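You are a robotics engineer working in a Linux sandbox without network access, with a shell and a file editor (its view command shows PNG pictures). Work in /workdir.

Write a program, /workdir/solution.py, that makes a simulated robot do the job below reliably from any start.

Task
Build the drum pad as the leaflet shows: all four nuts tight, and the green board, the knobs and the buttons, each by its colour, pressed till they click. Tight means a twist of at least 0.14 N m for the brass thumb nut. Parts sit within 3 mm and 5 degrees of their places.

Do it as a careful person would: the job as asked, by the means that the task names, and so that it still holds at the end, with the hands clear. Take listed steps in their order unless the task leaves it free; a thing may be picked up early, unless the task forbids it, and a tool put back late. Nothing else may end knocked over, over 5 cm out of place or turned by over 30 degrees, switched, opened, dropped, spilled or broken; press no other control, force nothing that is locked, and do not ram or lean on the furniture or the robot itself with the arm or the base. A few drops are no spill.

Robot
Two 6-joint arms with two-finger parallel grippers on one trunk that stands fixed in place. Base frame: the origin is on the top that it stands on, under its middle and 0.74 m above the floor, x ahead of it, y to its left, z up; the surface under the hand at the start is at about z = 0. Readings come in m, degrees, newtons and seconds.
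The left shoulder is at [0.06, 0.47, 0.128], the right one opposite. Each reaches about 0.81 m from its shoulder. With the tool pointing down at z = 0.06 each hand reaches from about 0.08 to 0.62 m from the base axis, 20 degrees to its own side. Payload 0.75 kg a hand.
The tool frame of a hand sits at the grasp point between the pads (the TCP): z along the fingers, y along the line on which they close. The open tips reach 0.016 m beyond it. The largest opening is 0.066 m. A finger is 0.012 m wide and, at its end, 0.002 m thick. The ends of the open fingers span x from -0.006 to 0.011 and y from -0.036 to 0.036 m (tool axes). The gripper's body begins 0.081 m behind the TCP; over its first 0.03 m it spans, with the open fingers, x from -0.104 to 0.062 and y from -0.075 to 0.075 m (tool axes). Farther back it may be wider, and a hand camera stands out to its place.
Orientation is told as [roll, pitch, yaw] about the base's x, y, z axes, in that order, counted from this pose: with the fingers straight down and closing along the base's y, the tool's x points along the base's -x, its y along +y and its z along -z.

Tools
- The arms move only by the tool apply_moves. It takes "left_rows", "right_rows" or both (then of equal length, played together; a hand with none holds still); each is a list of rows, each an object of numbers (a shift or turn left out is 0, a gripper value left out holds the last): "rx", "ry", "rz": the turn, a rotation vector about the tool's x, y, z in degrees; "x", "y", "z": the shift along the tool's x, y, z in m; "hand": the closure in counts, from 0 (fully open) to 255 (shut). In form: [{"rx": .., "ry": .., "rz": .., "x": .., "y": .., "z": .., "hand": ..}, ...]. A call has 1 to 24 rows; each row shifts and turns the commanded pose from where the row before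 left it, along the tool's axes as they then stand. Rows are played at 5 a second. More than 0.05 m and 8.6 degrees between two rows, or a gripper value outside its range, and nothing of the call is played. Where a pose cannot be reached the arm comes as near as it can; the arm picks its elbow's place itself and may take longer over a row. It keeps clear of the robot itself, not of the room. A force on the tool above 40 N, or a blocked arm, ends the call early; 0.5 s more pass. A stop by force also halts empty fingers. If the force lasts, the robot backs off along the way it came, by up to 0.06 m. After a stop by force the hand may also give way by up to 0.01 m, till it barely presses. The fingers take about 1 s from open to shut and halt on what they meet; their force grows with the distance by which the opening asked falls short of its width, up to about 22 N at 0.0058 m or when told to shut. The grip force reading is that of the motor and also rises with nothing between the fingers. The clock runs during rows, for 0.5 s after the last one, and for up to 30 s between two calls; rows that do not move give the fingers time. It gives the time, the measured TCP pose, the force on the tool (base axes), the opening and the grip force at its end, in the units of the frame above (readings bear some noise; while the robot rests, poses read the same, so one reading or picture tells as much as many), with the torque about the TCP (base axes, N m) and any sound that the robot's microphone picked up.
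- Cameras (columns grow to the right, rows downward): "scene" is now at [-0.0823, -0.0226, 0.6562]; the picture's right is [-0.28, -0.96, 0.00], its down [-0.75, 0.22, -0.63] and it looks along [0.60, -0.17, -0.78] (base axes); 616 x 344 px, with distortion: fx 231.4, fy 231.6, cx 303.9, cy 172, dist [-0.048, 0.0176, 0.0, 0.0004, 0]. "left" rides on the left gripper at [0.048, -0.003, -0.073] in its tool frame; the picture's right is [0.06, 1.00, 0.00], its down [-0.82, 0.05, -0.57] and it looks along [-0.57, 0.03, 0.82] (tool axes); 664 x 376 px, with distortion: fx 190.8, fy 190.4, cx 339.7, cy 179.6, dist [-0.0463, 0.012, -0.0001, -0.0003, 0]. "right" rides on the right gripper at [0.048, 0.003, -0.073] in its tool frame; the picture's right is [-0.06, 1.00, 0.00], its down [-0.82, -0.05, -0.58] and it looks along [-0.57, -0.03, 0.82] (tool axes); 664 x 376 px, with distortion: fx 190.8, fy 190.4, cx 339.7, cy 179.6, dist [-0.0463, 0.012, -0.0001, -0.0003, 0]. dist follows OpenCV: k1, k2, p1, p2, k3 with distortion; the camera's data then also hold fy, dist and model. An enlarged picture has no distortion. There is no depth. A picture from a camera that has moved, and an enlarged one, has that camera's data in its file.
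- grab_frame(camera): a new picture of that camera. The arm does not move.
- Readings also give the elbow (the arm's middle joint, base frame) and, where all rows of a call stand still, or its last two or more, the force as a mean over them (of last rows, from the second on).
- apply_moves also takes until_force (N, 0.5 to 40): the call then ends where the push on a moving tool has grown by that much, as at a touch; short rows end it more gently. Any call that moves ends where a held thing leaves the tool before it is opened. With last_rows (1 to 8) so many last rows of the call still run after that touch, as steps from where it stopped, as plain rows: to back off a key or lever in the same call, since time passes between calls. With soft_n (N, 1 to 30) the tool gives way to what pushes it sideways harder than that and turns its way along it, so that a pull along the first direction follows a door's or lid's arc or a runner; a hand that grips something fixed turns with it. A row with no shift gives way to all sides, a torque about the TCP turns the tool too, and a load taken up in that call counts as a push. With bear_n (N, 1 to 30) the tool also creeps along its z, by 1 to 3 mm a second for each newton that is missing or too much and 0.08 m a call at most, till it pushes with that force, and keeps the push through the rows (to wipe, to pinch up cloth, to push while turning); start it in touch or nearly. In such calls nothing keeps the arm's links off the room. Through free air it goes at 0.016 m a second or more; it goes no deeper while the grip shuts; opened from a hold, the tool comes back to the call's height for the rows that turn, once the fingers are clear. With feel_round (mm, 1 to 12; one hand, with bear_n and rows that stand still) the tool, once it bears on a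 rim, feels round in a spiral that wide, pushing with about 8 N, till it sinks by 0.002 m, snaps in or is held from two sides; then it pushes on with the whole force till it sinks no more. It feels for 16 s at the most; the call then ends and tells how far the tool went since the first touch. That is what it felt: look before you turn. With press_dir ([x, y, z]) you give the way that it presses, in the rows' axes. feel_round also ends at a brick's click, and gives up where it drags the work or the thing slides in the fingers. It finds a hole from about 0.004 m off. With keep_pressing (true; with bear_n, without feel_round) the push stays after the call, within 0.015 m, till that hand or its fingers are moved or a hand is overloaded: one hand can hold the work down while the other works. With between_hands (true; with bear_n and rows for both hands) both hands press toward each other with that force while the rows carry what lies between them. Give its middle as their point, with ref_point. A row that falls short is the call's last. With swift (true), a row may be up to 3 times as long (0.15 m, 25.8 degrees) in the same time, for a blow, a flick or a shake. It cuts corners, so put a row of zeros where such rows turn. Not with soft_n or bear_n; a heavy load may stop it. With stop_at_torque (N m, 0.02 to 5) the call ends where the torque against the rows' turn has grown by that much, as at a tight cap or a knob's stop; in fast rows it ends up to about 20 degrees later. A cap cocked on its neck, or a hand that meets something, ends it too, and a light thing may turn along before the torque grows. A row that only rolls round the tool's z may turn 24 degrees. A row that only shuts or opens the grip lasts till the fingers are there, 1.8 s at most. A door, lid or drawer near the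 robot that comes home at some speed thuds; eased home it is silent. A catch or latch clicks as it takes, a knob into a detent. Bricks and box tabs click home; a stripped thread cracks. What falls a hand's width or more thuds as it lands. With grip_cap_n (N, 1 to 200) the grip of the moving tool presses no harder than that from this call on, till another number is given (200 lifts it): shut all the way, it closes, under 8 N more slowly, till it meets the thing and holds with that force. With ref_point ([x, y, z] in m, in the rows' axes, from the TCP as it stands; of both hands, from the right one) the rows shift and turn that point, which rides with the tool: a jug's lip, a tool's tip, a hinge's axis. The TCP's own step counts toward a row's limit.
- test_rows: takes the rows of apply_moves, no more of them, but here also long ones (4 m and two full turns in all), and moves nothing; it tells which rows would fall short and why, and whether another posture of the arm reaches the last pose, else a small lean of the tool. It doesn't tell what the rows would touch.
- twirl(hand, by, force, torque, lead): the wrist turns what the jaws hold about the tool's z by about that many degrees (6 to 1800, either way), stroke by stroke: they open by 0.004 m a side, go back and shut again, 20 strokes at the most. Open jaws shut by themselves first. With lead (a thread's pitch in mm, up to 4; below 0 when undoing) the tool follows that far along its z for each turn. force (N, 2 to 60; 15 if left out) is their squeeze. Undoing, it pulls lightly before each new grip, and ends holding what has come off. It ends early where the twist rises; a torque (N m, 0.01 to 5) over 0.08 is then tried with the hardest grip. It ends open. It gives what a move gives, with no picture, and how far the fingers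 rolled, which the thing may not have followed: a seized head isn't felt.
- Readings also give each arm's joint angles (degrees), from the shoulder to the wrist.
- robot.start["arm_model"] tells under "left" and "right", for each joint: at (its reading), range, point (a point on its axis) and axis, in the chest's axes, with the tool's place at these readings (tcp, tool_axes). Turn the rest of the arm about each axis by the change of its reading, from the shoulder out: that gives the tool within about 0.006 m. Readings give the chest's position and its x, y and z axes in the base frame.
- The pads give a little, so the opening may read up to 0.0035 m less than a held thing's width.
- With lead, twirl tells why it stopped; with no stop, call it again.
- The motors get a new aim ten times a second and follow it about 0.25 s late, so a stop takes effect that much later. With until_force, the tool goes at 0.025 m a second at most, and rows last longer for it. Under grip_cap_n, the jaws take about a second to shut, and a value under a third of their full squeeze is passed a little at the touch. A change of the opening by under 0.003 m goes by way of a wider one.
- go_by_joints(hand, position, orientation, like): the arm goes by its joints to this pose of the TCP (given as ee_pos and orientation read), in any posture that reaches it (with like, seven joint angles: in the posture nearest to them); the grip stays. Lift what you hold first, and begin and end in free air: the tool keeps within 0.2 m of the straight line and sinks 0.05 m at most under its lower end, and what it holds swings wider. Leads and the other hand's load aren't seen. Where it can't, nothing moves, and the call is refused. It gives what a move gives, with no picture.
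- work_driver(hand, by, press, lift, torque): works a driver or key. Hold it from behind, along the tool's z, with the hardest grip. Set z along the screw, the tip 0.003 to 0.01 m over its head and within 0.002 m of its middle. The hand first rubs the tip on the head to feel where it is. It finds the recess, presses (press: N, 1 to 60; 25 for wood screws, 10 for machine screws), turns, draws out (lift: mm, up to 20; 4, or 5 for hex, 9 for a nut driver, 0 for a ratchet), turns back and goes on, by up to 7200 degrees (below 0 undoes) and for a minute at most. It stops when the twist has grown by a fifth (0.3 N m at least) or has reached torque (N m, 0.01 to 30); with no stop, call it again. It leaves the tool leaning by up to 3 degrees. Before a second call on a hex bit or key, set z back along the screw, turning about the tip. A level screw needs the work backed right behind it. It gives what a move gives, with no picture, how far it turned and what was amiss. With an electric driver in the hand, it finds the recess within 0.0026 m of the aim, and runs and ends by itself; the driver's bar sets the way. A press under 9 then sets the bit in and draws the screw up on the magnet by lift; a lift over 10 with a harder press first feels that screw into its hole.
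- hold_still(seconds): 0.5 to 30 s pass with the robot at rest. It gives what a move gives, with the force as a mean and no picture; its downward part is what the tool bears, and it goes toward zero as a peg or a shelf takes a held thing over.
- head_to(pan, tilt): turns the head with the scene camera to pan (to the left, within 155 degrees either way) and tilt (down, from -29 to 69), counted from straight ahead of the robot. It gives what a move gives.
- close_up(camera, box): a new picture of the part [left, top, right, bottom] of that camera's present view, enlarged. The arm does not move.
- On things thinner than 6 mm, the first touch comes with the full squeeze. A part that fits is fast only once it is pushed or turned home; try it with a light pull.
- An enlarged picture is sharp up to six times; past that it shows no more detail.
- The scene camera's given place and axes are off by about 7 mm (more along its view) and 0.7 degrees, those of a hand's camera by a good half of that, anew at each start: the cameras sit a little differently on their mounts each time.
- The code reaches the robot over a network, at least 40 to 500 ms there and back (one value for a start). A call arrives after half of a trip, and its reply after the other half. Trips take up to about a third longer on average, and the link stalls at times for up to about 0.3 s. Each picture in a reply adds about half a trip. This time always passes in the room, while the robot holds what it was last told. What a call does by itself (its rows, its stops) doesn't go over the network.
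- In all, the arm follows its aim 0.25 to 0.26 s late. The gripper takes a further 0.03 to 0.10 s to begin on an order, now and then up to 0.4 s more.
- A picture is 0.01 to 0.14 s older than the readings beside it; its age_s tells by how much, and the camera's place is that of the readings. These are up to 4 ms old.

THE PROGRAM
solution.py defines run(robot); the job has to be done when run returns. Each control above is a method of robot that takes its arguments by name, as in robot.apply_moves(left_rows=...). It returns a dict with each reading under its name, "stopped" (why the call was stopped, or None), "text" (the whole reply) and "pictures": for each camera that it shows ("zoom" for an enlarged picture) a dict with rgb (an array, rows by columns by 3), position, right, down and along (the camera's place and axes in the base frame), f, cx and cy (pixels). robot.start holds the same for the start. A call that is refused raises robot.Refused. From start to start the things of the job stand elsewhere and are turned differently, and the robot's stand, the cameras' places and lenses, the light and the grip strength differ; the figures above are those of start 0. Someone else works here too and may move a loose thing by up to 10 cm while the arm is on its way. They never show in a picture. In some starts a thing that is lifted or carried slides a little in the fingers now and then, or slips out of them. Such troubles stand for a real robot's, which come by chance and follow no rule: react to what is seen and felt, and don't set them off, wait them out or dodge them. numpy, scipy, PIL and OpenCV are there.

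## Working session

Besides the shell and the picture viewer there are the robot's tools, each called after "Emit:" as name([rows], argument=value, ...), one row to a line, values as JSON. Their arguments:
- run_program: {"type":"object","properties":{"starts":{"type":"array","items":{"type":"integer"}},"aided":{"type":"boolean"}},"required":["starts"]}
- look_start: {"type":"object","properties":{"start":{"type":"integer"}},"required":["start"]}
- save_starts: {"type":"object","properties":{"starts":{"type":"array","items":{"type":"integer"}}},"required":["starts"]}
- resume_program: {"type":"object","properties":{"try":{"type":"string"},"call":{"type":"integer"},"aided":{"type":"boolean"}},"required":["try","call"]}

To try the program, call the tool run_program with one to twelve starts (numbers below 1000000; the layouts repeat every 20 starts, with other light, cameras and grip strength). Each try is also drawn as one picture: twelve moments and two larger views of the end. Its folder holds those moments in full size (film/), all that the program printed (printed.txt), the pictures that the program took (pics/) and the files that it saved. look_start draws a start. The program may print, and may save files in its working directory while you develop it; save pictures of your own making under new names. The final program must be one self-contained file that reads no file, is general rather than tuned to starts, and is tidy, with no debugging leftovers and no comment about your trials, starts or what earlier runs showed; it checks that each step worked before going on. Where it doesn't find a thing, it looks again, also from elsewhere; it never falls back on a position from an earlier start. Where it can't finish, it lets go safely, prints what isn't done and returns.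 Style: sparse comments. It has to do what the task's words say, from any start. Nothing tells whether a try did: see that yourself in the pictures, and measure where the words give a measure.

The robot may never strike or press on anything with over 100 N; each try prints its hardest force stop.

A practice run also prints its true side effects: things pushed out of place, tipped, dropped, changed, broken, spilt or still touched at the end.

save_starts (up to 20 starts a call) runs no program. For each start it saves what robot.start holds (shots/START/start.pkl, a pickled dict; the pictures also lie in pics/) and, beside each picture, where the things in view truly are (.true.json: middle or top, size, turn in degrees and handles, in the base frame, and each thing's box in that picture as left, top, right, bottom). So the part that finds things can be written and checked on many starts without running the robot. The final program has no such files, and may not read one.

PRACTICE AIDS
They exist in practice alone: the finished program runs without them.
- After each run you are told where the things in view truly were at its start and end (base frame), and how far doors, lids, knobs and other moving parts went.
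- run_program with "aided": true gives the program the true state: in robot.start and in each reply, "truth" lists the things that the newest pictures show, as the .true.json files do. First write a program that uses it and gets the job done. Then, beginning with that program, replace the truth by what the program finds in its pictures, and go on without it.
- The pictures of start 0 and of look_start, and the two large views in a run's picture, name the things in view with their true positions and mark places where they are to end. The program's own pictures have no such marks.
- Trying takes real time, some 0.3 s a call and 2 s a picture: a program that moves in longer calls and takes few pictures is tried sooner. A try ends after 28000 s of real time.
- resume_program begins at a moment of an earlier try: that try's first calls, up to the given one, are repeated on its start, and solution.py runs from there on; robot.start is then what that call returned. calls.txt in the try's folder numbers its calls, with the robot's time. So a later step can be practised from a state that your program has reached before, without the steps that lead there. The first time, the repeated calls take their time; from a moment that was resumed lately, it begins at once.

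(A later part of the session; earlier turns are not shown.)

```bash
cd /workdir; ls; ls runs | tail -30; wc -l src/*.py; cat src/k_job.py
```

```text
__pycache__
build.py
dbg.py
dev.py
exp
mont.py
pics
runs
shots
solution.py
src
start0
tmp
028_start166
028_start167
028_start168
028_start169
028_start170
028_start171
029_start162
029_start172
029_start173
029_start174
029_start175
029_start176
029_start177
029_start178
029_start179
029_start180
029_start181
029_start183
030_start174
030_start175
030_start177
030_start179
030_start184
030_start185
030_start186
030_start187
030_start188
030_start189
030_start190
030_start191
   207 src/a_geom.py
   211 src/b_edges.py
    57 src/c_kin.py
    86 src/d_kit.py
   154 src/e_parts.py
   125 src/f_bench.py
   395 src/g_arm.py
    81 src/h_head.py
   212 src/i_find.py
   171 src/j_plan.py
   107 src/j_wrench.py
   399 src/k_job.py
  2205 total


# ---------------------------------------------------------------- the job

class Seat:
    """Where a part belongs, in mm. It meets its guides at entry above there, is lowered to drop, and counts
    as in them when it is lower than within. A part that snaps in is pressed on its top.
    """

    def __init__(self, kind, label, x, y, z, entry, drop, within, top=0, in_lid=False):
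        self.kind, self.label, self.place, self.snaps, self.in_lid = kind, label, place(x, y, z), top > 0, in_lid
        self.entry, self.drop, self.within, self.top = entry * MM, drop * MM, within * MM, top * MM

    def pose(self, bench):
        return (shifted(bench.lid, -EZ * bench.lid[2, 3]) if self.in_lid else bench.case) @ self.place

    def poses(self, bench):
        n = self.kind.folds or 24
        return [self.pose(bench) @ frame(turn_z(2 * np.pi * k / n)) for k in range(n)]

    def inspect(self, pic, part, target, bench):
        """The part as a picture shows it near a target in this seat, and whether it sits well."""
        kind = part.kind
        tipped = [kind.at(rot(heading(a * DEG) * 0.004 / kind.radius) @ target[:3, :3], apply(target, kind.middle + 0.003 * EZ))
                  for a in (0, 90, 180, 270)]
        cover = [] if kind is PLATE else bench.walls + bench.part_blocks([part]) + battery_bay().at(bench.case).blocks
        level, askew = (near_pose(pic, kind, poses, spread(3, 4), cover) for poses in ([target], tipped))
        seen = askew if askew.merit > level.merit + 0.04 else level
        d = offset(seen.pose, target)
        say("seated", level.merit, askew.merit, d / U6, versus(seen, pic))  #dbg
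        most_tilt = 10 if self.snaps or kind is NUT else 1.5 if kind is PLATE else 6
        return seen, norm(d[:2]) < 0.0035 and d[2] < 0.8 * self.within + MM and seen.tilt < most_tilt * DEG


def side_name(y):
    return "left" if y > 0 else "right" if y < 0 else "middle"


BUTTON_KINDS = [YELLOW_BUTTON, GREEN_BUTTON, YELLOW_BUTTON, RED_BUTTON, BLUE_BUTTON, RED_BUTTON]
SEATS = [Seat(BOARD, "green board", 36, 0, 27.4, 10, 3, 7.5, top=14.2),
         Seat(SPEAKER, "loudspeaker", -29.85, 40, 20.6, 6, -1.5, 3),
         Seat(BATTERY, "battery", -29.85, -37.9, 20.6, 7, -1.5, 3.5),
         Seat(PLATE, "top plate", 0, 0, LID_LEVEL, 16, -2, 2),
         *(Seat(NUT, "%s %s nut" % ("back" if x > 0 else "front", side_name(y)), x, y, 62.5, 3.8, -2.5, 1.7) for x, y in STUDS[::-1]),
         *(Seat(kind, "%s %s" % (side_name(y), kind.name), x, y, 41.5, 16, 4, 10, top=28, in_lid=True)
           for kind, (x, y) in zip(BUTTON_KINDS, BUTTON_HOLES)),
         *(Seat(KNOB, side_name(y) + " knob", x, y, 60, 11, 3, 7.5, top=17) for x, y in SHAFTS)]
BOARD_SEAT = SEATS[0]
PECKS = [np.zeros(3)] * 2 + [heading(a * DEG) * r * MM for r, a in ((1.2, 0), (1.2, 180), (1.2, 90), (1.2, 270), (2.2, 45), (2.2, 225))]


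class Job:
    """filled tells which part is in which seat; clicked holds the seats whose parts were heard to snap in."""

    def __init__(self, robot):
        self.bench = Bench([Linkage(robot.start, side).shoulder for side in ("left", "right")])
        self.arms = [Arm(robot, side, self.bench) for side in ("left", "right")]
        self.head = Head(robot, self.bench)
        self.filled, self.clicked, self.done, self.mishaps = {}, set(), [], (Trouble, robot.Refused)

    def use(self, arm):
        for other in self.arms:
            if other is not arm:
                other.park()
        return arm

    def nearest_arm(self, point):
        return min(self.arms, key=lambda arm: norm(arm.shoulder - point))

    # Finding the parts.

    def prepare(self):
        if self.head.whole is None:
            self.use(None)
            self.head.find_kit()
            self.take_stock()
        for arm in self.arms:
            if not arm.calibrated:
                self.use(arm).calibrate()

    def record(self, pics, kinds, centre, radius, least=LIKELY, patience=5, but=()):
        """Records the loose parts in some pictures."""
        seen = search(pics, kinds, centre * [1, 1, 0] + 0.02 * EZ, radius, self.bench, patience)
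        seen = [part for part in seen if part.merit > least and not any(
            part.overlaps(old) for old in self.bench.loose() if old in but or old.kind is not part.kind and old.merit > part.merit)]
        say("note", *["%s %.2f %s %d," % (p.kind.name, p.merit, (p.middle / MM).round(), p.tilt / DEG) for p in seen if not any(p.kind is o.kind and p.overlaps(o) for o in self.bench.parts)])  #dbg
        self.bench.take_in(seen + list(but))

    def wanted(self):
        return [kind for kind in KINDS if any(seat.kind is kind and seat not in self.filled for seat in SEATS)]

    def take_stock(self):
        self.use(None)
        self.head.find_case()
        pics, centre = self.head.tiles(), apply(self.bench.base, (0.31, -0.03, 0.02))
        self.bench.clutter = TopView(pics, centre, 0.55).clutter(self.bench)
        self.record(pics, self.wanted(), centre, 0.52)

    def choose(self, seat):
        """A loose part for a seat. If none is known, the head and then the hands look for one."""
        kind, bench = seat.kind, self.bench
        if not bench.loose(kind):
            self.take_stock()
        if not bench.loose(kind):
            self.record([self.head.zoom(bench.case[:3, 3] + 0.05 * EZ, 0.11)], [kind], bench.case[:3, 3], 0.13, 0.45)
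        for x, y in ((0.11, -0.08), (0, -0.03), (0.1, -0.3), (-0.08, -0.36), (-0.22, -0.14), (0.11, 0.1), (-0.03, 0.3), (-0.22, 0.14)):
            spot = np.array([x, y, 0.02])
            arm = self.nearest_arm(spot)
            if not bench.loose(kind) and self.use(arm).view(spot, 0.1, -15):
                self.record([arm.look()], [kind], spot, 0.22)
        if not bench.loose(kind):
            bench.blanks.clear()
            raise Trouble("no %s was found" % kind.name)
        shoulder = self.nearest_arm(seat.place[:3, 3]).shoulder
        in_the_way = [part for part in bench.loose(kind) if bench.level(part.middle) > 0.015]
        return min(in_the_way or bench.loose(kind), key=lambda part: norm(part.middle - shoulder) + part.failures)

    def examine(self, arm, part):
        """Takes a close look at a part and at what lies round it. Tells whether it is there to be taken."""
        bench, kind = self.bench, part.kind
        whole = arm.look()
        pic = arm.zoom(part.middle, kind.radius + 0.018)
        seen = locate(pic, kind, part.middle, 0.016, bench, part)
        if seen.merit > (0.48 if kind.folds else LIKELY):
            part.pose, part.examined = rested(pic, seen, bench).pose, True
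            self.record([whole], [k for k in self.wanted() if k is not PLATE], part.middle, 0.075, CERTAIN, 0, [part])
            self.check_seats(pic, part)
        else:
            bench.discount(part)
            self.record([whole], [kind], part.middle, 0.16, 0.48)
        say("examine", kind.name, seen.merit, part.middle / MM, part.tilt / DEG, versus(part, pic), whole.sure)  #dbg
        return part in bench.loose()

    def check_seats(self, pic, part):
        """Notes it if a loose part has landed in a seat, be it the right one or one of another colour."""
        for seat in [seat for seat in SEATS if seat.kind.radius == part.kind.radius and seat not in self.filled]:
            target = max(seat.poses(self.bench), key=lambda T: T[:3, 0] @ part.pose[:3, 0])
            if norm((part.middle - target[:3, 3])[:2]) < 0.005:
                seen, sits = seat.inspect(pic, part, target, self.bench)
                if sits and seen.merit > 0.45:
                    part.pose = seen.pose
                    if seat.kind is part.kind:
                        self.book(seat, part, target)

    def book(self, seat, part, target):
        self.filled[seat], part.placed, part.pose = part, True, target
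        if part.kind is PLATE:
            self.bench.forget(part)
            self.bench.lid = target
            self.bench.arrange()
            self.use(None)
            self.head.find_case()

    # Picking up and setting down.

    def approach(self, part, seat):
        """Brings a hand over a part. Returns the grip, or None if there is nothing to take."""
        grip = best_grip(self.arms, part, seat) if part.examined or part.tilt < 15 * DEG else None
        for attempt in range(4):
            if grip:
                arm = self.use(grip.arm)
                arm.travel(raised(grip.pose, HOVER), min(grip.width + 0.03, WIDEST))
            else:
                arm = self.use(self.nearest_arm(part.middle))
                if attempt or not arm.view(part.middle):
                    break
            if not self.examine(arm, part):
                return None
            grip = best_grip(self.arms, part, seat)
            if grip and grip.arm is arm:
                d = offset(raised(grip.pose, HOVER), arm.pose)
                if norm(d[:3]) < 0.025 and norm(d[3:]) < 12 * DEG:
                    return grip
        self.bench.discount(part)
        raise Trouble("the %s can't be reached" % part.kind.name)

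    def grasp(self, grip, part):
        arm, T = grip.arm, grip.pose
        arm.slide(raised(T, 0.03), raised(T, 0.002), width=grip.opening, rest=2)
        arm.settle(T[:3, 3], within=0.8 * MM, tries=2)
        arm.set_opening(0)
        say("closed", arm.width / MM, offset(arm.pose, T) / U6)  #dbg
        if abs(arm.width + MM - grip.width) > 0.003:
            raise Trouble("the fingers missed the %s" % part.kind.name)
        meant, got = inv(T) @ part.pose, inv(arm.pose) @ part.pose
        part.in_hand, arm.held = nudged(meant, offset(got, meant) * [1, 0, 1, 0, 1, 0]), part
        arm.slide(raised(arm.pose, 0.04))
        if arm.pose[2, 3] < T[2, 3] + 0.015:
            arm.let_go()
            raise Trouble("the %s doesn't come free" % part.kind.name)
        self.check_hold(arm)

    def check_hold(self, arm):
        """Measures how the part sits in the fingers. The picture tells its direction better than its distance."""
        part, kind, axes = arm.held, arm.held.kind, arm.pose[:3, :3]
        pic = arm.zoom(part.middle, kind.radius + 0.008)
        poses = [kind.at(rot(axes[:, 1] * a * DEG) @ part.pose[:3, :3], part.middle) for a in (0, -12, 12)]
        firm = near_pose(pic, kind, poses[:1], spread((2, 0.7, 2), 2 if kind.folds else 0.7, axes), slack=0.008)
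        swung = near_pose(pic, kind, poses, spread((2, 0.7, 2), (1.5, 8, 1.5), axes), slack=0.008)
        seen = swung if swung.merit > firm.merit + 0.05 else firm
        say("hold", firm.merit, swung.merit, offset(inv(arm.pose) @ seen.pose, part.in_hand) / U6, apply(inv(arm.pose) @ seen.pose, kind.grips[0][2]) / MM, arm.width / MM, versus(seen, pic))  #dbg
        shift, ray = seen.middle - part.middle, unit(seen.middle - pic.cam[:3, 3])
        if seen.merit < (0.18 if norm(shift) < 1.5 * MM else 0.3):
            raise Trouble("the %s sits badly in the fingers" % kind.name)
        doubt = np.diag([1, 1, 2]) * max(norm(np.cross(shift, ray)), 0.3 * MM) ** 2
        depth_doubt = np.outer(ray, ray) * ((0.4 if kind.folds else 1.5) * MM) ** 2
        part.pose = shifted(seen.pose, doubt @ np.linalg.solve(doubt + depth_doubt, shift) - shift)
        part.in_hand = inv(arm.pose) @ part.pose

    def set_down(self, arm, taker):
        part = arm.held
        T = way_down(arm, part, taker)
        arm.travel(raised(T, 0.035))
        arm.look()
        pose = T @ part.in_hand
        T = shifted(T, EZ * (MAT_TOP * MM - apply(pose, part.kind.corners)[:, 2].min()))
        arm.slide(raised(T, 0.003), pace=0.008, rest=2)
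        arm.creep(apply(arm.pose, PAD) * [1, 1, 0] + EZ * (apply(T, PAD)[2] - 0.5 * MM), PAD, free=False)
        lean = -np.arcsin(T[2, 0])
        R = rot(T[:3, 1] * (lean - falls_to(part.kind, part.in_hand, lean))) @ part.pose[:3, :3]
        arm.let_go(0.014)
        part.pose = part.kind.at(R, part.middle)
        arm.slide(raised(arm.pose, HOVER))

    def bring(self, seat):
        """Takes a part to a seat. It is set down on the way if it has to be righted or to change hands."""
        part = None
        for _ in range(10):
            if part not in self.bench.loose():
                part = self.choose(seat)
            part.failures += 1
            grip = self.approach(part, seat)
            if grip:
                self.grasp(grip, part)
                cost, T = way_in(grip.arm, part, part.in_hand, grip.width, seat)
                say("way in", cost, T is not None and grip.arm.solve(T) / DEG)  #dbg
                if cost < DETOUR + 2:
                    self.insert(grip.arm, T, seat)
                else:
                    self.set_down(grip.arm, self.nearest_arm(seat.place[:3, 3]))
            if seat in self.filled:
                return
        raise Trouble("the %s couldn't be taken the right way up" % seat.kind.name)

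    # Fitting a part.

    def aim(self, arm, seat, target, peck):
        """Holds the part just over its guides. Returns the goal for its foot as this arm reckons it."""
        part, over = arm.held, EZ * (seat.entry + 1.5 * MM)
        arm.look()
        self.check_hold(arm)
        arm.slide(shifted(target, over + peck + 0.003 * EZ) @ inv(part.in_hand), pace=0.006, rest=2)
        if seat.kind is PLATE:
            target = part.pose @ inv(self.head.find_plate(part.pose, arm.pose)) @ target
            arm.settle(target[:3, 3] + over + peck + 0.002 * EZ, part.in_hand[:3, 3], 0.6 * MM, 2)
            for _ in range(4):
                yaw = offset(target, part.pose)[5]
                if abs(yaw) > 0.12 * DEG:
                    arm.play([nudged(arm.command, np.r_[0, 0, 0, EZ * (yaw + np.sign(yaw) * 0.08 * DEG)])], rest=2)
        if part.tilt > 5 * DEG:
            raise Trouble("the %s can't be held level" % seat.kind.name)
        arm.settle(target[:3, 3] + over + peck, part.in_hand[:3, 3], 0.4 * MM)
        say("aimed", offset(part.pose, target) / U6, versus(part, arm.zoom(part.middle, part.kind.radius + 0.01)))  #dbg
        return target[:3, 3] + peck

    def lower(self, arm, seat, goal):
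        """Tells whether the held part has gone down into its guides."""
        part = arm.held
        for height in [*np.linspace(seat.entry + MM, seat.drop, 2 + int((seat.entry - seat.drop) / 0.0055))[1:], seat.drop - MM]:
            arm.creep(goal + EZ * height, part.in_hand[:3, 3], free=False)
            say("  at", (part.pose[:3, 3] - goal) / MM, height / MM, arm.force)  #dbg
            off = part.pose[:3, 3] - goal
            if height <= seat.drop and off[2] < seat.within:
                return norm(off[:2]) < 0.0027
            if off[2] > height + 0.0045:
                break
        return False

    def insert(self, arm, T, seat):
        """Lowers the held part into its seat. Where it meets a rim, it is lifted and aimed anew."""
        part = arm.held
        target, hover = shifted(T @ part.in_hand, -EZ * seat.drop), EZ * (seat.entry - seat.drop + 0.015)
        if seat.kind is NUT and part.middle[0] < -0.08 and target[0, 3] > 0:
            arm.travel(shifted(T, hover + [-0.15, 0.02 * np.sign(target[1, 3]), 0]))  # round the open holes
        arm.travel(shifted(T, hover))
        for peck in PECKS:
            if self.lower(arm, seat, self.aim(arm, seat, target, peck)):
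                break
            arm.slide(shifted(arm.pose, EZ * (target[2, 3] + seat.entry + 0.013 - part.pose[2, 3])), pace=0.006)
        else:
            raise Trouble("the %s doesn't go in" % seat.label)
        arm.let_go()
        arm.rise(0.035)
        seen, sits = seat.inspect(arm.zoom(part.middle, part.kind.radius + 0.012), part, target, self.bench)
        self.hear(seat)
        if not (seat in self.clicked or sits and seen.merit > 0.3):
            part.pose, part.examined = seen.pose if seen.merit > 0.5 else part.pose, False
            raise Trouble("the %s isn't in its place" % seat.label)
        self.book(seat, part, target)

    def hear(self, seat):
        """Books the sounds so far. A knob's shaft passes the push on, so there the board may pop out or snap in."""
        for sound in self.bench.sounds:
            if "snap" in sound and seat.snaps:
                self.clicked.add(BOARD_SEAT if seat.kind is KNOB and seat in self.clicked else seat)
            elif "pop" in sound:
                self.clicked.discard(seat if seat.in_lid else BOARD_SEAT)
        self.bench.sounds.clear()

    def press_home(self, seat, top, on_shaft):
        """Presses with the shut fingertips till a part clicks. A shaft is a lever on the board, so it is
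        pressed gently and by the arm on its own side."""
        options = []
        for arm in [self.arms[int(top[1] < 0)]] if on_shaft else self.arms:
            for lean in range(0, 31, 3):
                tip = np.array([3.5 + min(lean, 5), 0, 16]) * MM
                T = arm.over(top, lean * DEG) @ frame(None, -tip)
                options.append((strain(arm, T, 0.03) + (lean / (10 if on_shaft else 16)) ** 2 + arm.parked, (arm, T, tip)))
        _, choice = cheapest(options, lambda choice: crowding(choice[1], 0, self.bench, self.filled[seat]))
        if choice is None:
            raise Trouble("the %s can't be reached" % seat.label)
        arm, T, tip = choice
        self.use(arm).travel(shifted(T, EZ * 0.028), 0)
        arm.look()
        arm.slide(shifted(T, EZ * 0.007), pace=0.008, rest=2)
        arm.settle(top + EZ * 0.004, tip, 0.7 * MM if on_shaft else MM)
        arm.press(tip, top, *((6, 4 * MM) if on_shaft else (20, 9 * MM)))
        arm.rise(0.03)
        self.hear(seat)
        if seat not in self.clicked:
            raise Trouble("the %s didn't click" % seat.label)

    def screw(self, seat):
        arm = self.use(self.nearest_arm(seat.place[:3, 3]))
        Wrench(arm, self.filled[seat]).tighten()
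        self.use(None)
        self.head.find_case()

    def fill(self, seat):
        self.prepare()
        if seat not in self.filled:
            if seat.kind is KNOB and BOARD_SEAT not in self.clicked:
                self.press_home(BOARD_SEAT, apply(seat.pose(self.bench), EZ * 0.01), True)
            self.bring(seat)
        checkpoint(self, "placed " + seat.label)  #dbg
        if seat.snaps and seat not in self.clicked:
            self.press_home(seat, apply(seat.pose(self.bench), EZ * seat.top), seat.kind is KNOB)
        if seat.kind is NUT:
            self.screw(seat)

    def clear_hands(self):
        for arm in self.arms:
            if arm.held:
                arm.rise(0.025)
                self.set_down(arm, arm)
            elif not arm.parked:
                arm.let_go()
                arm.rise(0.04)
        self.use(None)

    def recover(self, seat):
        if seat not in self.filled:
            self.bench.strayed = seat.kind
        self.clear_hands()
        if self.head.whole is not None:
            self.take_stock()

    def build(self):
        for seat in SEATS:
            for attempt in range(7):
                if seat not in self.done:
                    checkpoint(self, "%s %d" % (seat.label, attempt))  #dbg
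                    try:
                        if attempt:
                            self.recover(seat)
                        self.fill(seat)
                        self.done.append(seat)
                    except self.mishaps as trouble:
                        say("TROUBLE", trouble)  #dbg
                        print("%s: %s" % (seat.label, trouble))
                    self.hear(seat)
            if seat not in self.done:
                return
        self.use(None)

    def left_to_do(self):
        return [seat.label for seat in SEATS if seat not in self.done or seat.snaps and seat not in self.clicked]


def run(robot):
    job = Job(robot)
    job = resumed(job, robot)  #dbg
    for step in (job.build, job.clear_hands):
        try:
            step()
        except job.mishaps as trouble:
            print("Stopped:", trouble)
    left = job.left_to_do()
    print("Not done: " + ", ".join(left) if left else "The drum pad is built.")
```

```bash
cd /workdir; cat exp/dropB.py; grep -n "knob\|TROUBLE\|DROP\|pop" runs/030_start174/say.txt | tail -60 | cut -c1-220
```

```text
_rng=np.random.default_rng(int(_os.getcwd().split('start')[-1].split('_')[0]))
_drops={}
_follow=Arm.follow
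def _dropping(self,path,width=None,rest=1):
    part=self.held
    if part is not None and _drops.get(part.kind,0)<DROP_MOST.get(part.kind,0) and part.middle[2]>0.0:
        far=norm(self.true(path[-1])[:2,3]-self.pose[:2,3])>0.05
        if _rng.random()<(DROP_P if far else DROP_P/5):
            _drops[part.kind]=_drops.get(part.kind,0)+1
            _follow(self,path[:1+_rng.integers(len(path))],None,0)
            say('DROP',part.kind.name,part.middle/MM)
            self.set_opening(min(self.width+0.006,WIDEST));self.set_opening(0)
            return _follow(self,path[-1:],None,rest) if not far else self.travel(self.true(path[-1]))
    return _follow(self,path,width,rest)
Arm.follow=_dropping
DROP_P=0.45;DROP_MOST={NUT:1,YELLOW_BUTTON:1,GREEN_BUTTON:1,RED_BUTTON:1,BLUE_BUTTON:1,KNOB:2}
4:15 9 note plate 0.86 [  2. 233.  26.] 0, knob 0.72 [ -27. -220.   17.] 2, board 0.71 [ 152. -185.   37.] 1, speaker 0.70 [   5. -310.   19.] 0, nut 0.68 [-202. -129.    5.] 2, knob 0.66 [  27. -130.   22.] 3, battery 0
281:376 511 DROP nut [-113.9 -95.2 96.2]
282:378 514 TROUBLE the nut slipped out
466:645 881 DROP yellow button [-131.0 -279.1 63.2]
467:647 883 TROUBLE the yellow button slipped out
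513:700 952 DROP green button [-8.1 -0.6 85.0]
514:702 954 TROUBLE the green button slipped out
601:793 1072 DROP red button [-47.3 40.6 91.6]
602:795 1074 TROUBLE the red button slipped out
647:846 1140 DROP blue button [-230.9 -274.8 22.1]
648:848 1142 TROUBLE the blue button slipped out
716:924 1227 ===== left knob 0
717:924 1227 grip knob 1.84 ('right', 0, 25, np.float64(0.0), np.float64(0.5), 0.012) [47.7 31.3 93.8 17.9 29.8 -34.3]
720:927 1230 examine knob 0.72 [29.6 -129.1 17.8] 0.11 ERR[-0.4 0.9 -0.2] tilt 0/0 foot 9 True
721:927 1230 grip knob 1.03 ('right', 0, 25, np.float64(0.0), np.float64(0.5), 0.012) [46.2 33.0 91.7 22.3 32.8 -37.7]
729:937 1242 DROP knob [35.9 50.8 87.1]
733:944 1250    > apply_moves heard: pop
743:951 1256 TROUBLE the knob can't be held level
744:951 1256 ===== left knob 1
761:980 1289 TROUBLE the green board didn't click
762:980 1289 ===== left knob 2
779:1007 1318 TROUBLE the green board didn't click
780:1007 1318 ===== left knob 3
793:1030 1342 TROUBLE the green board didn't click
794:1030 1342 ===== left knob 4
807:1053 1365 TROUBLE the green board didn't click
808:1053 1365 ===== left knob 5
824:1079 1392 TROUBLE the green board didn't click
825:1079 1392 ===== left knob 6
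840:1104 1419 TROUBLE the green board didn't click
```

```bash
cd /workdir; cat src/g_arm.py
```

```text
# ---------------------------------------------------------------- an arm

STIFFNESS = np.array([43.0, 265.0, 227.0, 78.0, 37.0, 10.4])
SAG = np.array([[0, 0, 0], [2.83, 1.83, 0.97], [0, 2.1, 0.15], [0, 0, 5.0], [0, 0, 2.0], [0, 0, 0]]) * DEG
WIDEST = 0.066
FINGER_BOX = [230, 110, 450, 235]
ERROR_SPREAD = np.r_[np.array([3, 1, 1, 3, 3, 3]) * DEG,
                     np.array([10, 10, 4]) * MM, np.full(3, DEG), np.full(3, 1.5 * MM), np.full(3, 0.3 * DEG)]


def closure(width):
    return float(np.clip(255 * (1 - width / WIDEST), 0, 255))


class Arm:
    """One arm. q is its joint angles as read, command the pose that the rows have led to.

    error holds the offsets of the joints, of the arm's foot and of the hand, as learnt from pictures.
    """

    def __init__(self, robot, side, bench):
        self.robot, self.side, self.bench = robot, side, bench
        self.link = Linkage(robot.start, side)
        self.lens = Picture(robot.start["pictures"][side])
        self.mount = inv(self.link.first_pose) @ self.lens.told
        self.error, self.doubt, self.sightings = np.zeros(18), np.diag(ERROR_SPREAD ** 2), []
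        self.way, self.bias = np.zeros(6), np.zeros(6)
        self.held, self.parked, self.calibrated = None, False, False
        self.random = np.random.default_rng(0)
        self.read(robot.start)
        self.lose_track()

    def read(self, reply):
        R = Rotation.from_euler("xyz", reply[self.side + "_orientation"], degrees=True).as_matrix() @ DOWN
        self.q = self.link.angles(frame(R, reply[self.side + "_ee_pos"]))
        self.width = reply[self.side + "_gripper_width"]
        self.force = np.array(reply[self.side + "_force"])
        self.twist = -float(R[:, 2] @ reply[self.side + "_ft_torque"])

    def call(self, control, **arguments):
        reply = self.bench.listen(getattr(self.robot, control)(**arguments))
        self.read(reply)
        return reply

    # Where the hand truly is.

    def foot(self):
        shoulder = frame(None, self.link.shoulder)
        return nudged(self.bench.base @ shoulder, self.error[6:12]) @ inv(shoulder)

    def true(self, q):
        return self.foot() @ self.link.pose(q + self.error[:6]) @ nudged(np.eye(4), self.error[12:])

    def solve(self, T):
        return self.link.angles(inv(self.foot()) @ T @ inv(nudged(np.eye(4), self.error[12:]))) - self.error[:6]

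    def leeway(self, q):
        """How far the joints are from their limits."""
        return float(np.minimum(q - self.link.LOW, self.link.HIGH - q).min())

    @property
    def pose(self):
        return self.true(self.q)

    @property
    def shoulder(self):
        return apply(self.foot(), self.link.shoulder)

    def bearing(self, point):
        d = point - self.shoulder
        return np.arctan2(d[1], d[0])

    def jacobian(self, q, point=(0, 0, 0)):
        return np.kron(np.eye(2), self.foot()[:3, :3]) @ self.link.jacobian(q + self.error[:6], point)

    def error_slopes(self, q):
        T = self.true(q)
        of_foot = np.eye(6)
        of_foot[:3, 3:] = np.cross(np.eye(3), T[:3, 3] - self.shoulder).T
        return np.hstack([self.jacobian(q), of_foot, np.kron(np.eye(2), T[:3, :3])])

    def pose_doubt(self):
        J = self.error_slopes(self.q)
        return J @ self.doubt @ J.T

    def learn(self, found):
        """Refits the error to all sightings, trusting those most that were made in a like posture."""
        self.sightings = (self.sightings + [(self.q, found)])[-50:]
        for _ in range(3 if len(self.sightings) < 8 else 2):
            H = np.diag(ERROR_SPREAD ** -2.0)
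            b = -H @ self.error
            for q, seen in self.sightings:
                apart = min(1.0, 0.25 + norm(q - self.q) / (25 * DEG))
                W = seen.info @ np.linalg.inv(np.eye(6) + np.linalg.inv(spread(0.7 * apart, 0.15 * apart)) @ seen.info)
                J, r = self.error_slopes(q), offset(seen.pose, self.true(q))
                W = W if seen is found else W / (1 + r @ W @ r / 30)
                H, b = H + J.T @ W @ J, b + J.T @ W @ r
            self.doubt = np.linalg.inv(H)
            self.error = self.error + self.doubt @ b

    # Pictures.

    def picture(self, box=None):
        if box is None:
            pic = Picture(self.bench.listen(self.robot.grab_frame(camera=self.side))["pictures"][self.side])
        else:
            pic = Picture(self.bench.listen(self.robot.close_up(camera=self.side, box=box))["pictures"]["zoom"])
        pic.cam, pic.height_doubt = self.pose @ self.mount, 0.4 * MM + 2 * np.sqrt(self.pose_doubt()[2, 2])
        mask = np.zeros((pic.h, pic.w), np.uint8)
        outline = np.array([(9.9, -0.6, 16), (16.5, 12.6, -14), (26, 150, -25), (-100, 150, -100),
                            (-40, 9, -95), (-12.1, 2.3, -14), (-2.3, -0.6, 16)]) * MM + EY * self.width / 2
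        for s in (1, -1):
            cv2.fillPoly(mask, [np.int32(pic.project(apply(inv(self.mount), outline * [1, s, 1])).round())], 1)
        pic.hidden = mask > 0
        note_picture(pic, self)  #dbg
        return pic

    def zoom(self, point, radius):
        return self.picture(self.lens.box_round(apply(inv(self.pose @ self.mount), point), radius))

    def find_fingers(self):
        """Measures how the camera sits on the hand."""
        pic = self.picture(FINGER_BOX)
        pic.hidden = None
        shape, prior = finger_shape(self.width), spread(3.5, 0.25)
        found = max((fit([(pic, np.eye(4))], shape, self.mount, prior, [30, 24, 16, 10, 6, 4, 2, 2], True,
                         shifted(self.mount, np.array([x, y, 0]) * MM)) for x in (-4, 1, 6) for y in (-4, 0, 4)),
                    key=lambda f: f.count)
        say("fingers", self.side, found.share, offset(found.pose, self.mount) / U6, offset(inv(self.link.pose(self.q)) @ pic.told, self.mount) / U6)  #dbg
        if found.share > 0.6:
            self.mount = found.pose
        return found.share > 0.6

    def look(self):
        """A whole picture, from which the arm also takes its bearings."""
        pic = self.picture()
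        self.carry_along()
        T, shape = self.pose, self.bench.sight()
        doubt = self.pose_doubt() + np.linalg.inv(spread(1.0, 0.25))
        blur = pic.f[0] * np.sqrt(np.diag(doubt)[:3].max() / 0.15 ** 2 + np.diag(doubt)[3:].max())
        guesses, reaches = [T], [4, 3, 2, 1.5]
        if blur > 3:
            guesses += [nudged(T, d) for d in self.random.multivariate_normal(np.zeros(6), 1.5 * doubt, int(min(30 * blur ** 2, 5000)))]
            guesses = [guesses[i] for i in likely_views(pic, shape, [G @ self.mount for G in guesses], 7 if blur > 6 else 2)]
            reaches = [10, 7, 5, 3, 2, 1.5]
        found = max((fit([(pic, self.mount)], shape, T, np.linalg.inv(4 * doubt), reaches, True, G) for G in guesses),
                    key=lambda f: f.count)
        pic.sure = found.share > 0.45 and found.count > (90 if blur > 6 else 25)
        say("look", self.side, blur, found.share, found.count, offset(found.pose, T) / U6, pic.sure)  #dbg
        if pic.sure:
            self.learn(found)
            pic.cam = self.pose @ self.mount
            self.carry_along()
        note_picture(pic, self, found)  #dbg
        return pic

    def carry_along(self):
        if self.held:
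            self.held.pose = self.pose @ self.held.in_hand

    # Moving. Each joint rests anywhere within a band of friction round its command.

    def slack(self, q):
        """The middle and the half width of the band by which the command leads each joint."""
        T, axes, origins = self.link.chain(q)
        ends = np.array([origins[1], origins[2], origins[3], T[:3, 3]])
        levers = np.cross(axes[:, None], np.diff(ends, axis=0))[..., 2]
        middle = (levers * SAG).sum(1)
        return middle, np.array([0.22, 0.16, 0.43, 0.08, 0.12, 0.16]) * DEG + np.abs(middle) * [0, 0.49, 0, 0, 0, 0]

    def lose_track(self):
        """After a move that the robot steered itself, the command is only roughly known."""
        self.command, self.tracked = self.link.pose(self.q + self.slack(self.q)[0]), False
        self.bias = np.zeros(6)

    def play(self, commands, width=None, rest=1, **options):
        """Leads the command through the given poses. Returns the last reply."""
        rows = []
        for T in commands:
            d, begin = offset(T, self.command), self.command
            rolls = norm(d[:3]) + norm(np.cross(d[3:], T[:3, 2])) < 1e-9
            pieces = int(max(norm(d[:3]) / 0.0495, norm(d[3:]) / ((23.9 if rolls else 8.5) * DEG))) + 1
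            for k in range(1, pieces + 1):
                goal = nudged(begin, d * k / pieces)
                step, self.command = inv(self.command) @ goal, goal
                numbers = np.r_[step[:3, 3], rotvec(step[:3, :3]) / DEG].round(6)
                rows.append(dict(zip(("x", "y", "z", "rx", "ry", "rz"), numbers.tolist())))
        rows += [{"x": 0.0} for _ in range(rest)]
        if width is not None:
            rows[0]["hand"] = closure(width)
        for k in range(0, len(rows), 24):
            reply = self.call("apply_moves", **{self.side + "_rows": rows[k:k + 24]}, **options)
            if reply["stopped"] or "out of reach" in reply["text"]:
                say("STOPPED", reply["stopped"], extra(reply))  #dbg
                self.lose_track()
                break
        note_move(self, reply)  #dbg
        self.carry_along()
        if self.held and (self.width < 0.008 or "left the tool" in reply["text"]):
            lost, self.held = self.held, None
            self.bench.lose(lost)
            raise Trouble("the %s slipped out" % lost.kind.name)
        return reply

    def follow(self, path, width=None, rest=1):
        """Takes the joints along a path, with the command ahead of them by what friction takes."""
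        commands, last = [], self.q
        for q in path:
            self.way = np.where(np.abs(q - last) > 0.03 * DEG, np.sign(q - last), self.way)
            middle, half = self.slack(q)
            commands.append(self.link.pose(q + middle + half * self.way))
            last = q
        if self.play(commands, width, rest)["stopped"]:
            raise Trouble("the %s arm met something" % self.side)
        self.bias = last - self.q
        note_follow(self, last)  #dbg

    def slide(self, *poses, pace=0.012, width=None, rest=1):
        """Moves the hand in straight lines."""
        path = []
        for begin, T in zip((self.pose, *poses), poses):
            d = offset(T, begin)
            n = int(max(norm(d[:3]) / pace, norm(d[3:]) / (6 * DEG))) + 1
            path += [self.solve(nudged(begin, d * t)) for t in np.r_[0.1, 1:n + 1][bool(path):] / n]
        self.follow([q for q in path if self.leeway(q) > -3 * DEG] or [self.q], width, rest)

    def creep(self, goal, point=(0, 0, 0), pace=0.003, free=True):
        """Takes a point of the tool to a goal close by. Rows that only shift are followed most exactly."""
        middle, half = self.slack(self.q)
        J, q, command, commands = self.jacobian(self.q, point), self.q, self.command, []
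        begin = apply(self.pose, point)
        n = int(norm(goal - begin) / pace) + 1
        for k in range(1, n + 1):
            told = self.link.angles(command)
            per_shift = np.linalg.inv(self.link.jacobian(told))[:, :3]
            lead, wanted = told - middle - self.bias - q, begin + (goal - begin) * k / n - apply(self.true(q), point)
            best = np.zeros(3)
            for size in np.array([10, 5, 2, 0.7, 0.2]) * MM:
                shifts = np.vstack([best, best + self.random.normal(0, size, (400, 3))])
                leads = lead + shifts @ per_shift.T
                miss = (leads - np.clip(leads, -half, half)) @ J[:3].T - wanted
                best = shifts[np.argmin(miss ** 2 @ [1, 1, 0.5] + 0.015 * MM * np.linalg.norm(shifts, axis=1))]
            if self.leeway(self.link.angles(shifted(command, best))) < -4 * DEG:
                break
            command = shifted(command, best)
            aim = self.link.angles(command) - middle - self.bias
            q = np.clip(q, aim - half, aim + half)
            commands.append(command)
        if self.play(commands, rest=2)["stopped"]:
            raise Trouble("the %s arm met something" % self.side)
        if free:
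            self.bias = self.bias + q - self.q
        say("  creep", (goal - begin) / MM, "miss", (apply(self.pose, point) - goal) / MM)  #dbg
        return apply(self.pose, point) - goal

    def settle(self, goal, point=(0, 0, 0), within=0.5 * MM, tries=4):
        for _ in range(tries):
            if norm((apply(self.pose, point) - goal) * [1, 1, 0.4]) < within:
                break
            self.creep(goal, point)

    def outline(self, width):
        points, berth = hand_points(width)
        if self.held:
            load = apply(self.held.in_hand, self.held.kind.corners)
            points, berth = np.vstack([points, load]), np.r_[berth, np.zeros(len(load))]
        return points, berth

    def clearance(self, poses, width, blocks):
        points, berth = self.outline(width)
        poses = np.array(poses)
        X = points @ poses[:, :3, :3].transpose(0, 2, 1) + poses[:, None, :3, 3]
        from_foot = np.linalg.norm(poses[:, :2, 3] - self.shoulder[:2], axis=1) - 0.16
        return np.minimum((distance(blocks, X) - berth).min(1), from_foot)

    def route(self, q, width):
        """A path to q that arches over, or draws back from, what is in the way."""
        blocks = self.bench.obstacles(self.held)
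        t = np.linspace(0, 1, 41)[:, None]
        straight, arch = self.q + (q - self.q) * (1 - np.cos(np.pi * t)) / 2, np.minimum(1.5 * np.sin(np.pi * t), 1)
        choices = []
        for up, back in ((0, 0), (3, 0), (6, 0), (10, 0), (6, 12), (6, -14), (16, 0), (12, 25), (24, 0), (24, 25)):
            path = straight + arch * np.array([0, -up - 0.6 * back, back, 0, up - 0.4 * back, 0]) * DEG
            path = np.clip(path, np.minimum(self.link.LOW, straight), np.maximum(self.link.HIGH, straight))
            poses = np.array([self.true(p) for p in path])
            room = self.clearance(poses, width, blocks)
            from_ends = [room[k] - MM + 0.3 * np.linalg.norm(poses[:, :2, 3] - poses[k, :2, 3], axis=1) for k in (0, -1)]
            lack = (np.minimum(np.minimum(*from_ends), 0.022) - room).max()
            choices.append((lack, path, poses))
            if lack <= 0:
                break
        lack, path, poses = min(choices, key=lambda c: c[0])
        if lack > 0.015:
            raise Trouble("the %s arm has no clear way" % self.side)
        steps = [offset(B, A) for A, B in zip(poses, poses[1:])]
        gone = np.cumsum([0] + [max(norm(d[:3]) / 0.042, norm(d[3:]) / (7.8 * DEG), 1e-6) for d in steps])
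        pace = np.r_[0.35, 0.7, np.ones(max(0, int(np.ceil(gone[-1] - 1.85)))), 0.6, 0.2]
        marks = np.cumsum(pace) / pace.sum() * gone[-1]
        return np.stack([np.interp(marks, gone, column) for column in path.T], 1)

    def regain_track(self):
        T = self.link.pose(np.maximum(self.q + self.slack(self.q)[0], self.link.LOW))
        angles = Rotation.from_matrix(T[:3, :3] @ DOWN).as_euler("xyz", degrees=True)
        try:
            self.call("go_by_joints", hand=self.side, position=T[:3, 3].tolist(), orientation=angles.tolist())
            self.command, self.tracked = T, True
        except self.robot.Refused as refusal:
            say("REFUSED", refusal)  #dbg
            self.lose_track()

    def travel(self, T, width=None):
        """Moves the hand through free air."""
        self.parked = False
        if not self.tracked:
            self.regain_track()
        self.follow(self.route(self.solve(T), max(self.width, width or 0)), width)

    def over(self, point, lean=0.0, turn=0.0):
        """The tool pose at a point that leans outward and is turned from the arm's bearing by so much."""
        return frame(turn_z(self.bearing(point) + turn) @ turn_y(np.pi - lean), point)

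    def view(self, point, height=0.06, lean=15):
        """Brings the hand over a point, leaning outward at least so much."""
        poses = [self.over(point + EZ * height, a * DEG) for a in range(lean, 50, 5)]
        poses = [T for T in poses if self.leeway(self.solve(T)) > 8 * DEG]
        if poses:
            self.travel(poses[0], WIDEST)
        return bool(poses)

    def calibrate(self):
        inward = -np.sign(self.link.shoulder[1])
        for x, y in ((-0.12, -0.15), (-0.2, -0.22), (0, -0.2)):
            self.travel(self.over(np.array([x, y * inward, 0.17])), WIDEST)
            if self.find_fingers():
                break
        for x, y, z, lean, turn in ((-30, -30, 150, 14, 0), (-50, -100, 120, 0, 50), (0, 0, 120, 30, 0), (-20, -110, 120, 0, -50),
                                    (-60, -80, 190, 10, 0), (-90, -40, 150, 5, 20), (-30, -90, 140, 10, -20)):
            if len(self.sightings) < 4:
                self.travel(self.over(np.array([x, y * inward, z]) * MM, lean * DEG, turn * inward * DEG))
                self.look()
        if len(self.sightings) < 2:
            raise Trouble("the %s hand's camera doesn't find the case" % self.side)
        self.calibrated = True

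    def park(self):
        if not self.parked:
            self.travel(self.over(apply(self.foot(), self.link.shoulder + [0.26, 0.07 * np.sign(self.link.shoulder[1]), 0.11])))
            self.parked = True

    def set_opening(self, width):
        self.play([], width)

    def let_go(self, spare=0.01):
        if self.held:
            self.held.in_hand = self.held = None
        self.set_opening(min(self.width + spare, WIDEST))

    def rise(self, height, width=None):
        """Lifts the hand, leaning it outward as far as the arm's length demands."""
        if not self.tracked:
            self.regain_track()
        T = shifted(self.pose, EZ * height)
        across = heading(self.bearing(T[:3, 3]) - np.pi / 2)
        poses = [nudged(T, np.r_[0, 0, 0, across * lean * DEG]) for lean in (0, 1, 2, 4, 7)]
        self.slide(next((P for P in poses if self.solve(P)[2] > self.link.LOW[2]), poses[-1]), width=width)

    def roll(self, angle, **options):
        n = int(abs(angle) / (23.8 * DEG)) + 1
        return self.play([self.command @ frame(turn_z(angle * k / n)) for k in range(1, n + 1)], rest=0, **options)

    def ease(self, depth, bearing):
        """Lets the joints rest, aiming lower by depth. If bearing, the shoulder's friction is taken up as well."""
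        middle, half = self.slack(self.q)
        lead = (bearing * half[1] - depth / self.jacobian(self.q)[2, 1]) * np.eye(6)[1]
        self.play([self.link.pose(self.q + middle + self.bias + lead)], rest=0)

    def press(self, point, top, most, stray):
        """Bears down on top with the shoulder, ever harder, until something is heard or the point strays."""
        middle, half = self.slack(self.q)
        lever, heard = -self.jacobian(self.q, point)[2], len(self.bench.sounds)
        lead = middle + self.bias + half * [0, 1, 0, 0, 0, 0]
        aim, force = self.q + lead, 0.0
        while force < most and len(self.bench.sounds) == heard and self.tracked:
            off = apply(self.pose, point) - top
            if max(norm(off[:2]), -off[2]) > stray:
                break
            aim[1] += (1.2 if force < 7 else 3) * MM / lever[1]
            force = max(0, (aim - lead - self.q)[1] * STIFFNESS[1] / lever[1])
            goal = self.link.pose(aim + force * lever / STIFFNESS * [0, 0, 1, 1, 1, 0])
            if off[2] < 2.2 * MM and most < 10:  # rows without a turn keep the wrist from jerking
                goal = shifted(self.command, apply(goal, -self.link.hand) - apply(self.command, -self.link.hand))
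            self.play([goal])
            say("  press", force, (apply(self.pose, point) - top) / MM, self.force)  #dbg
```

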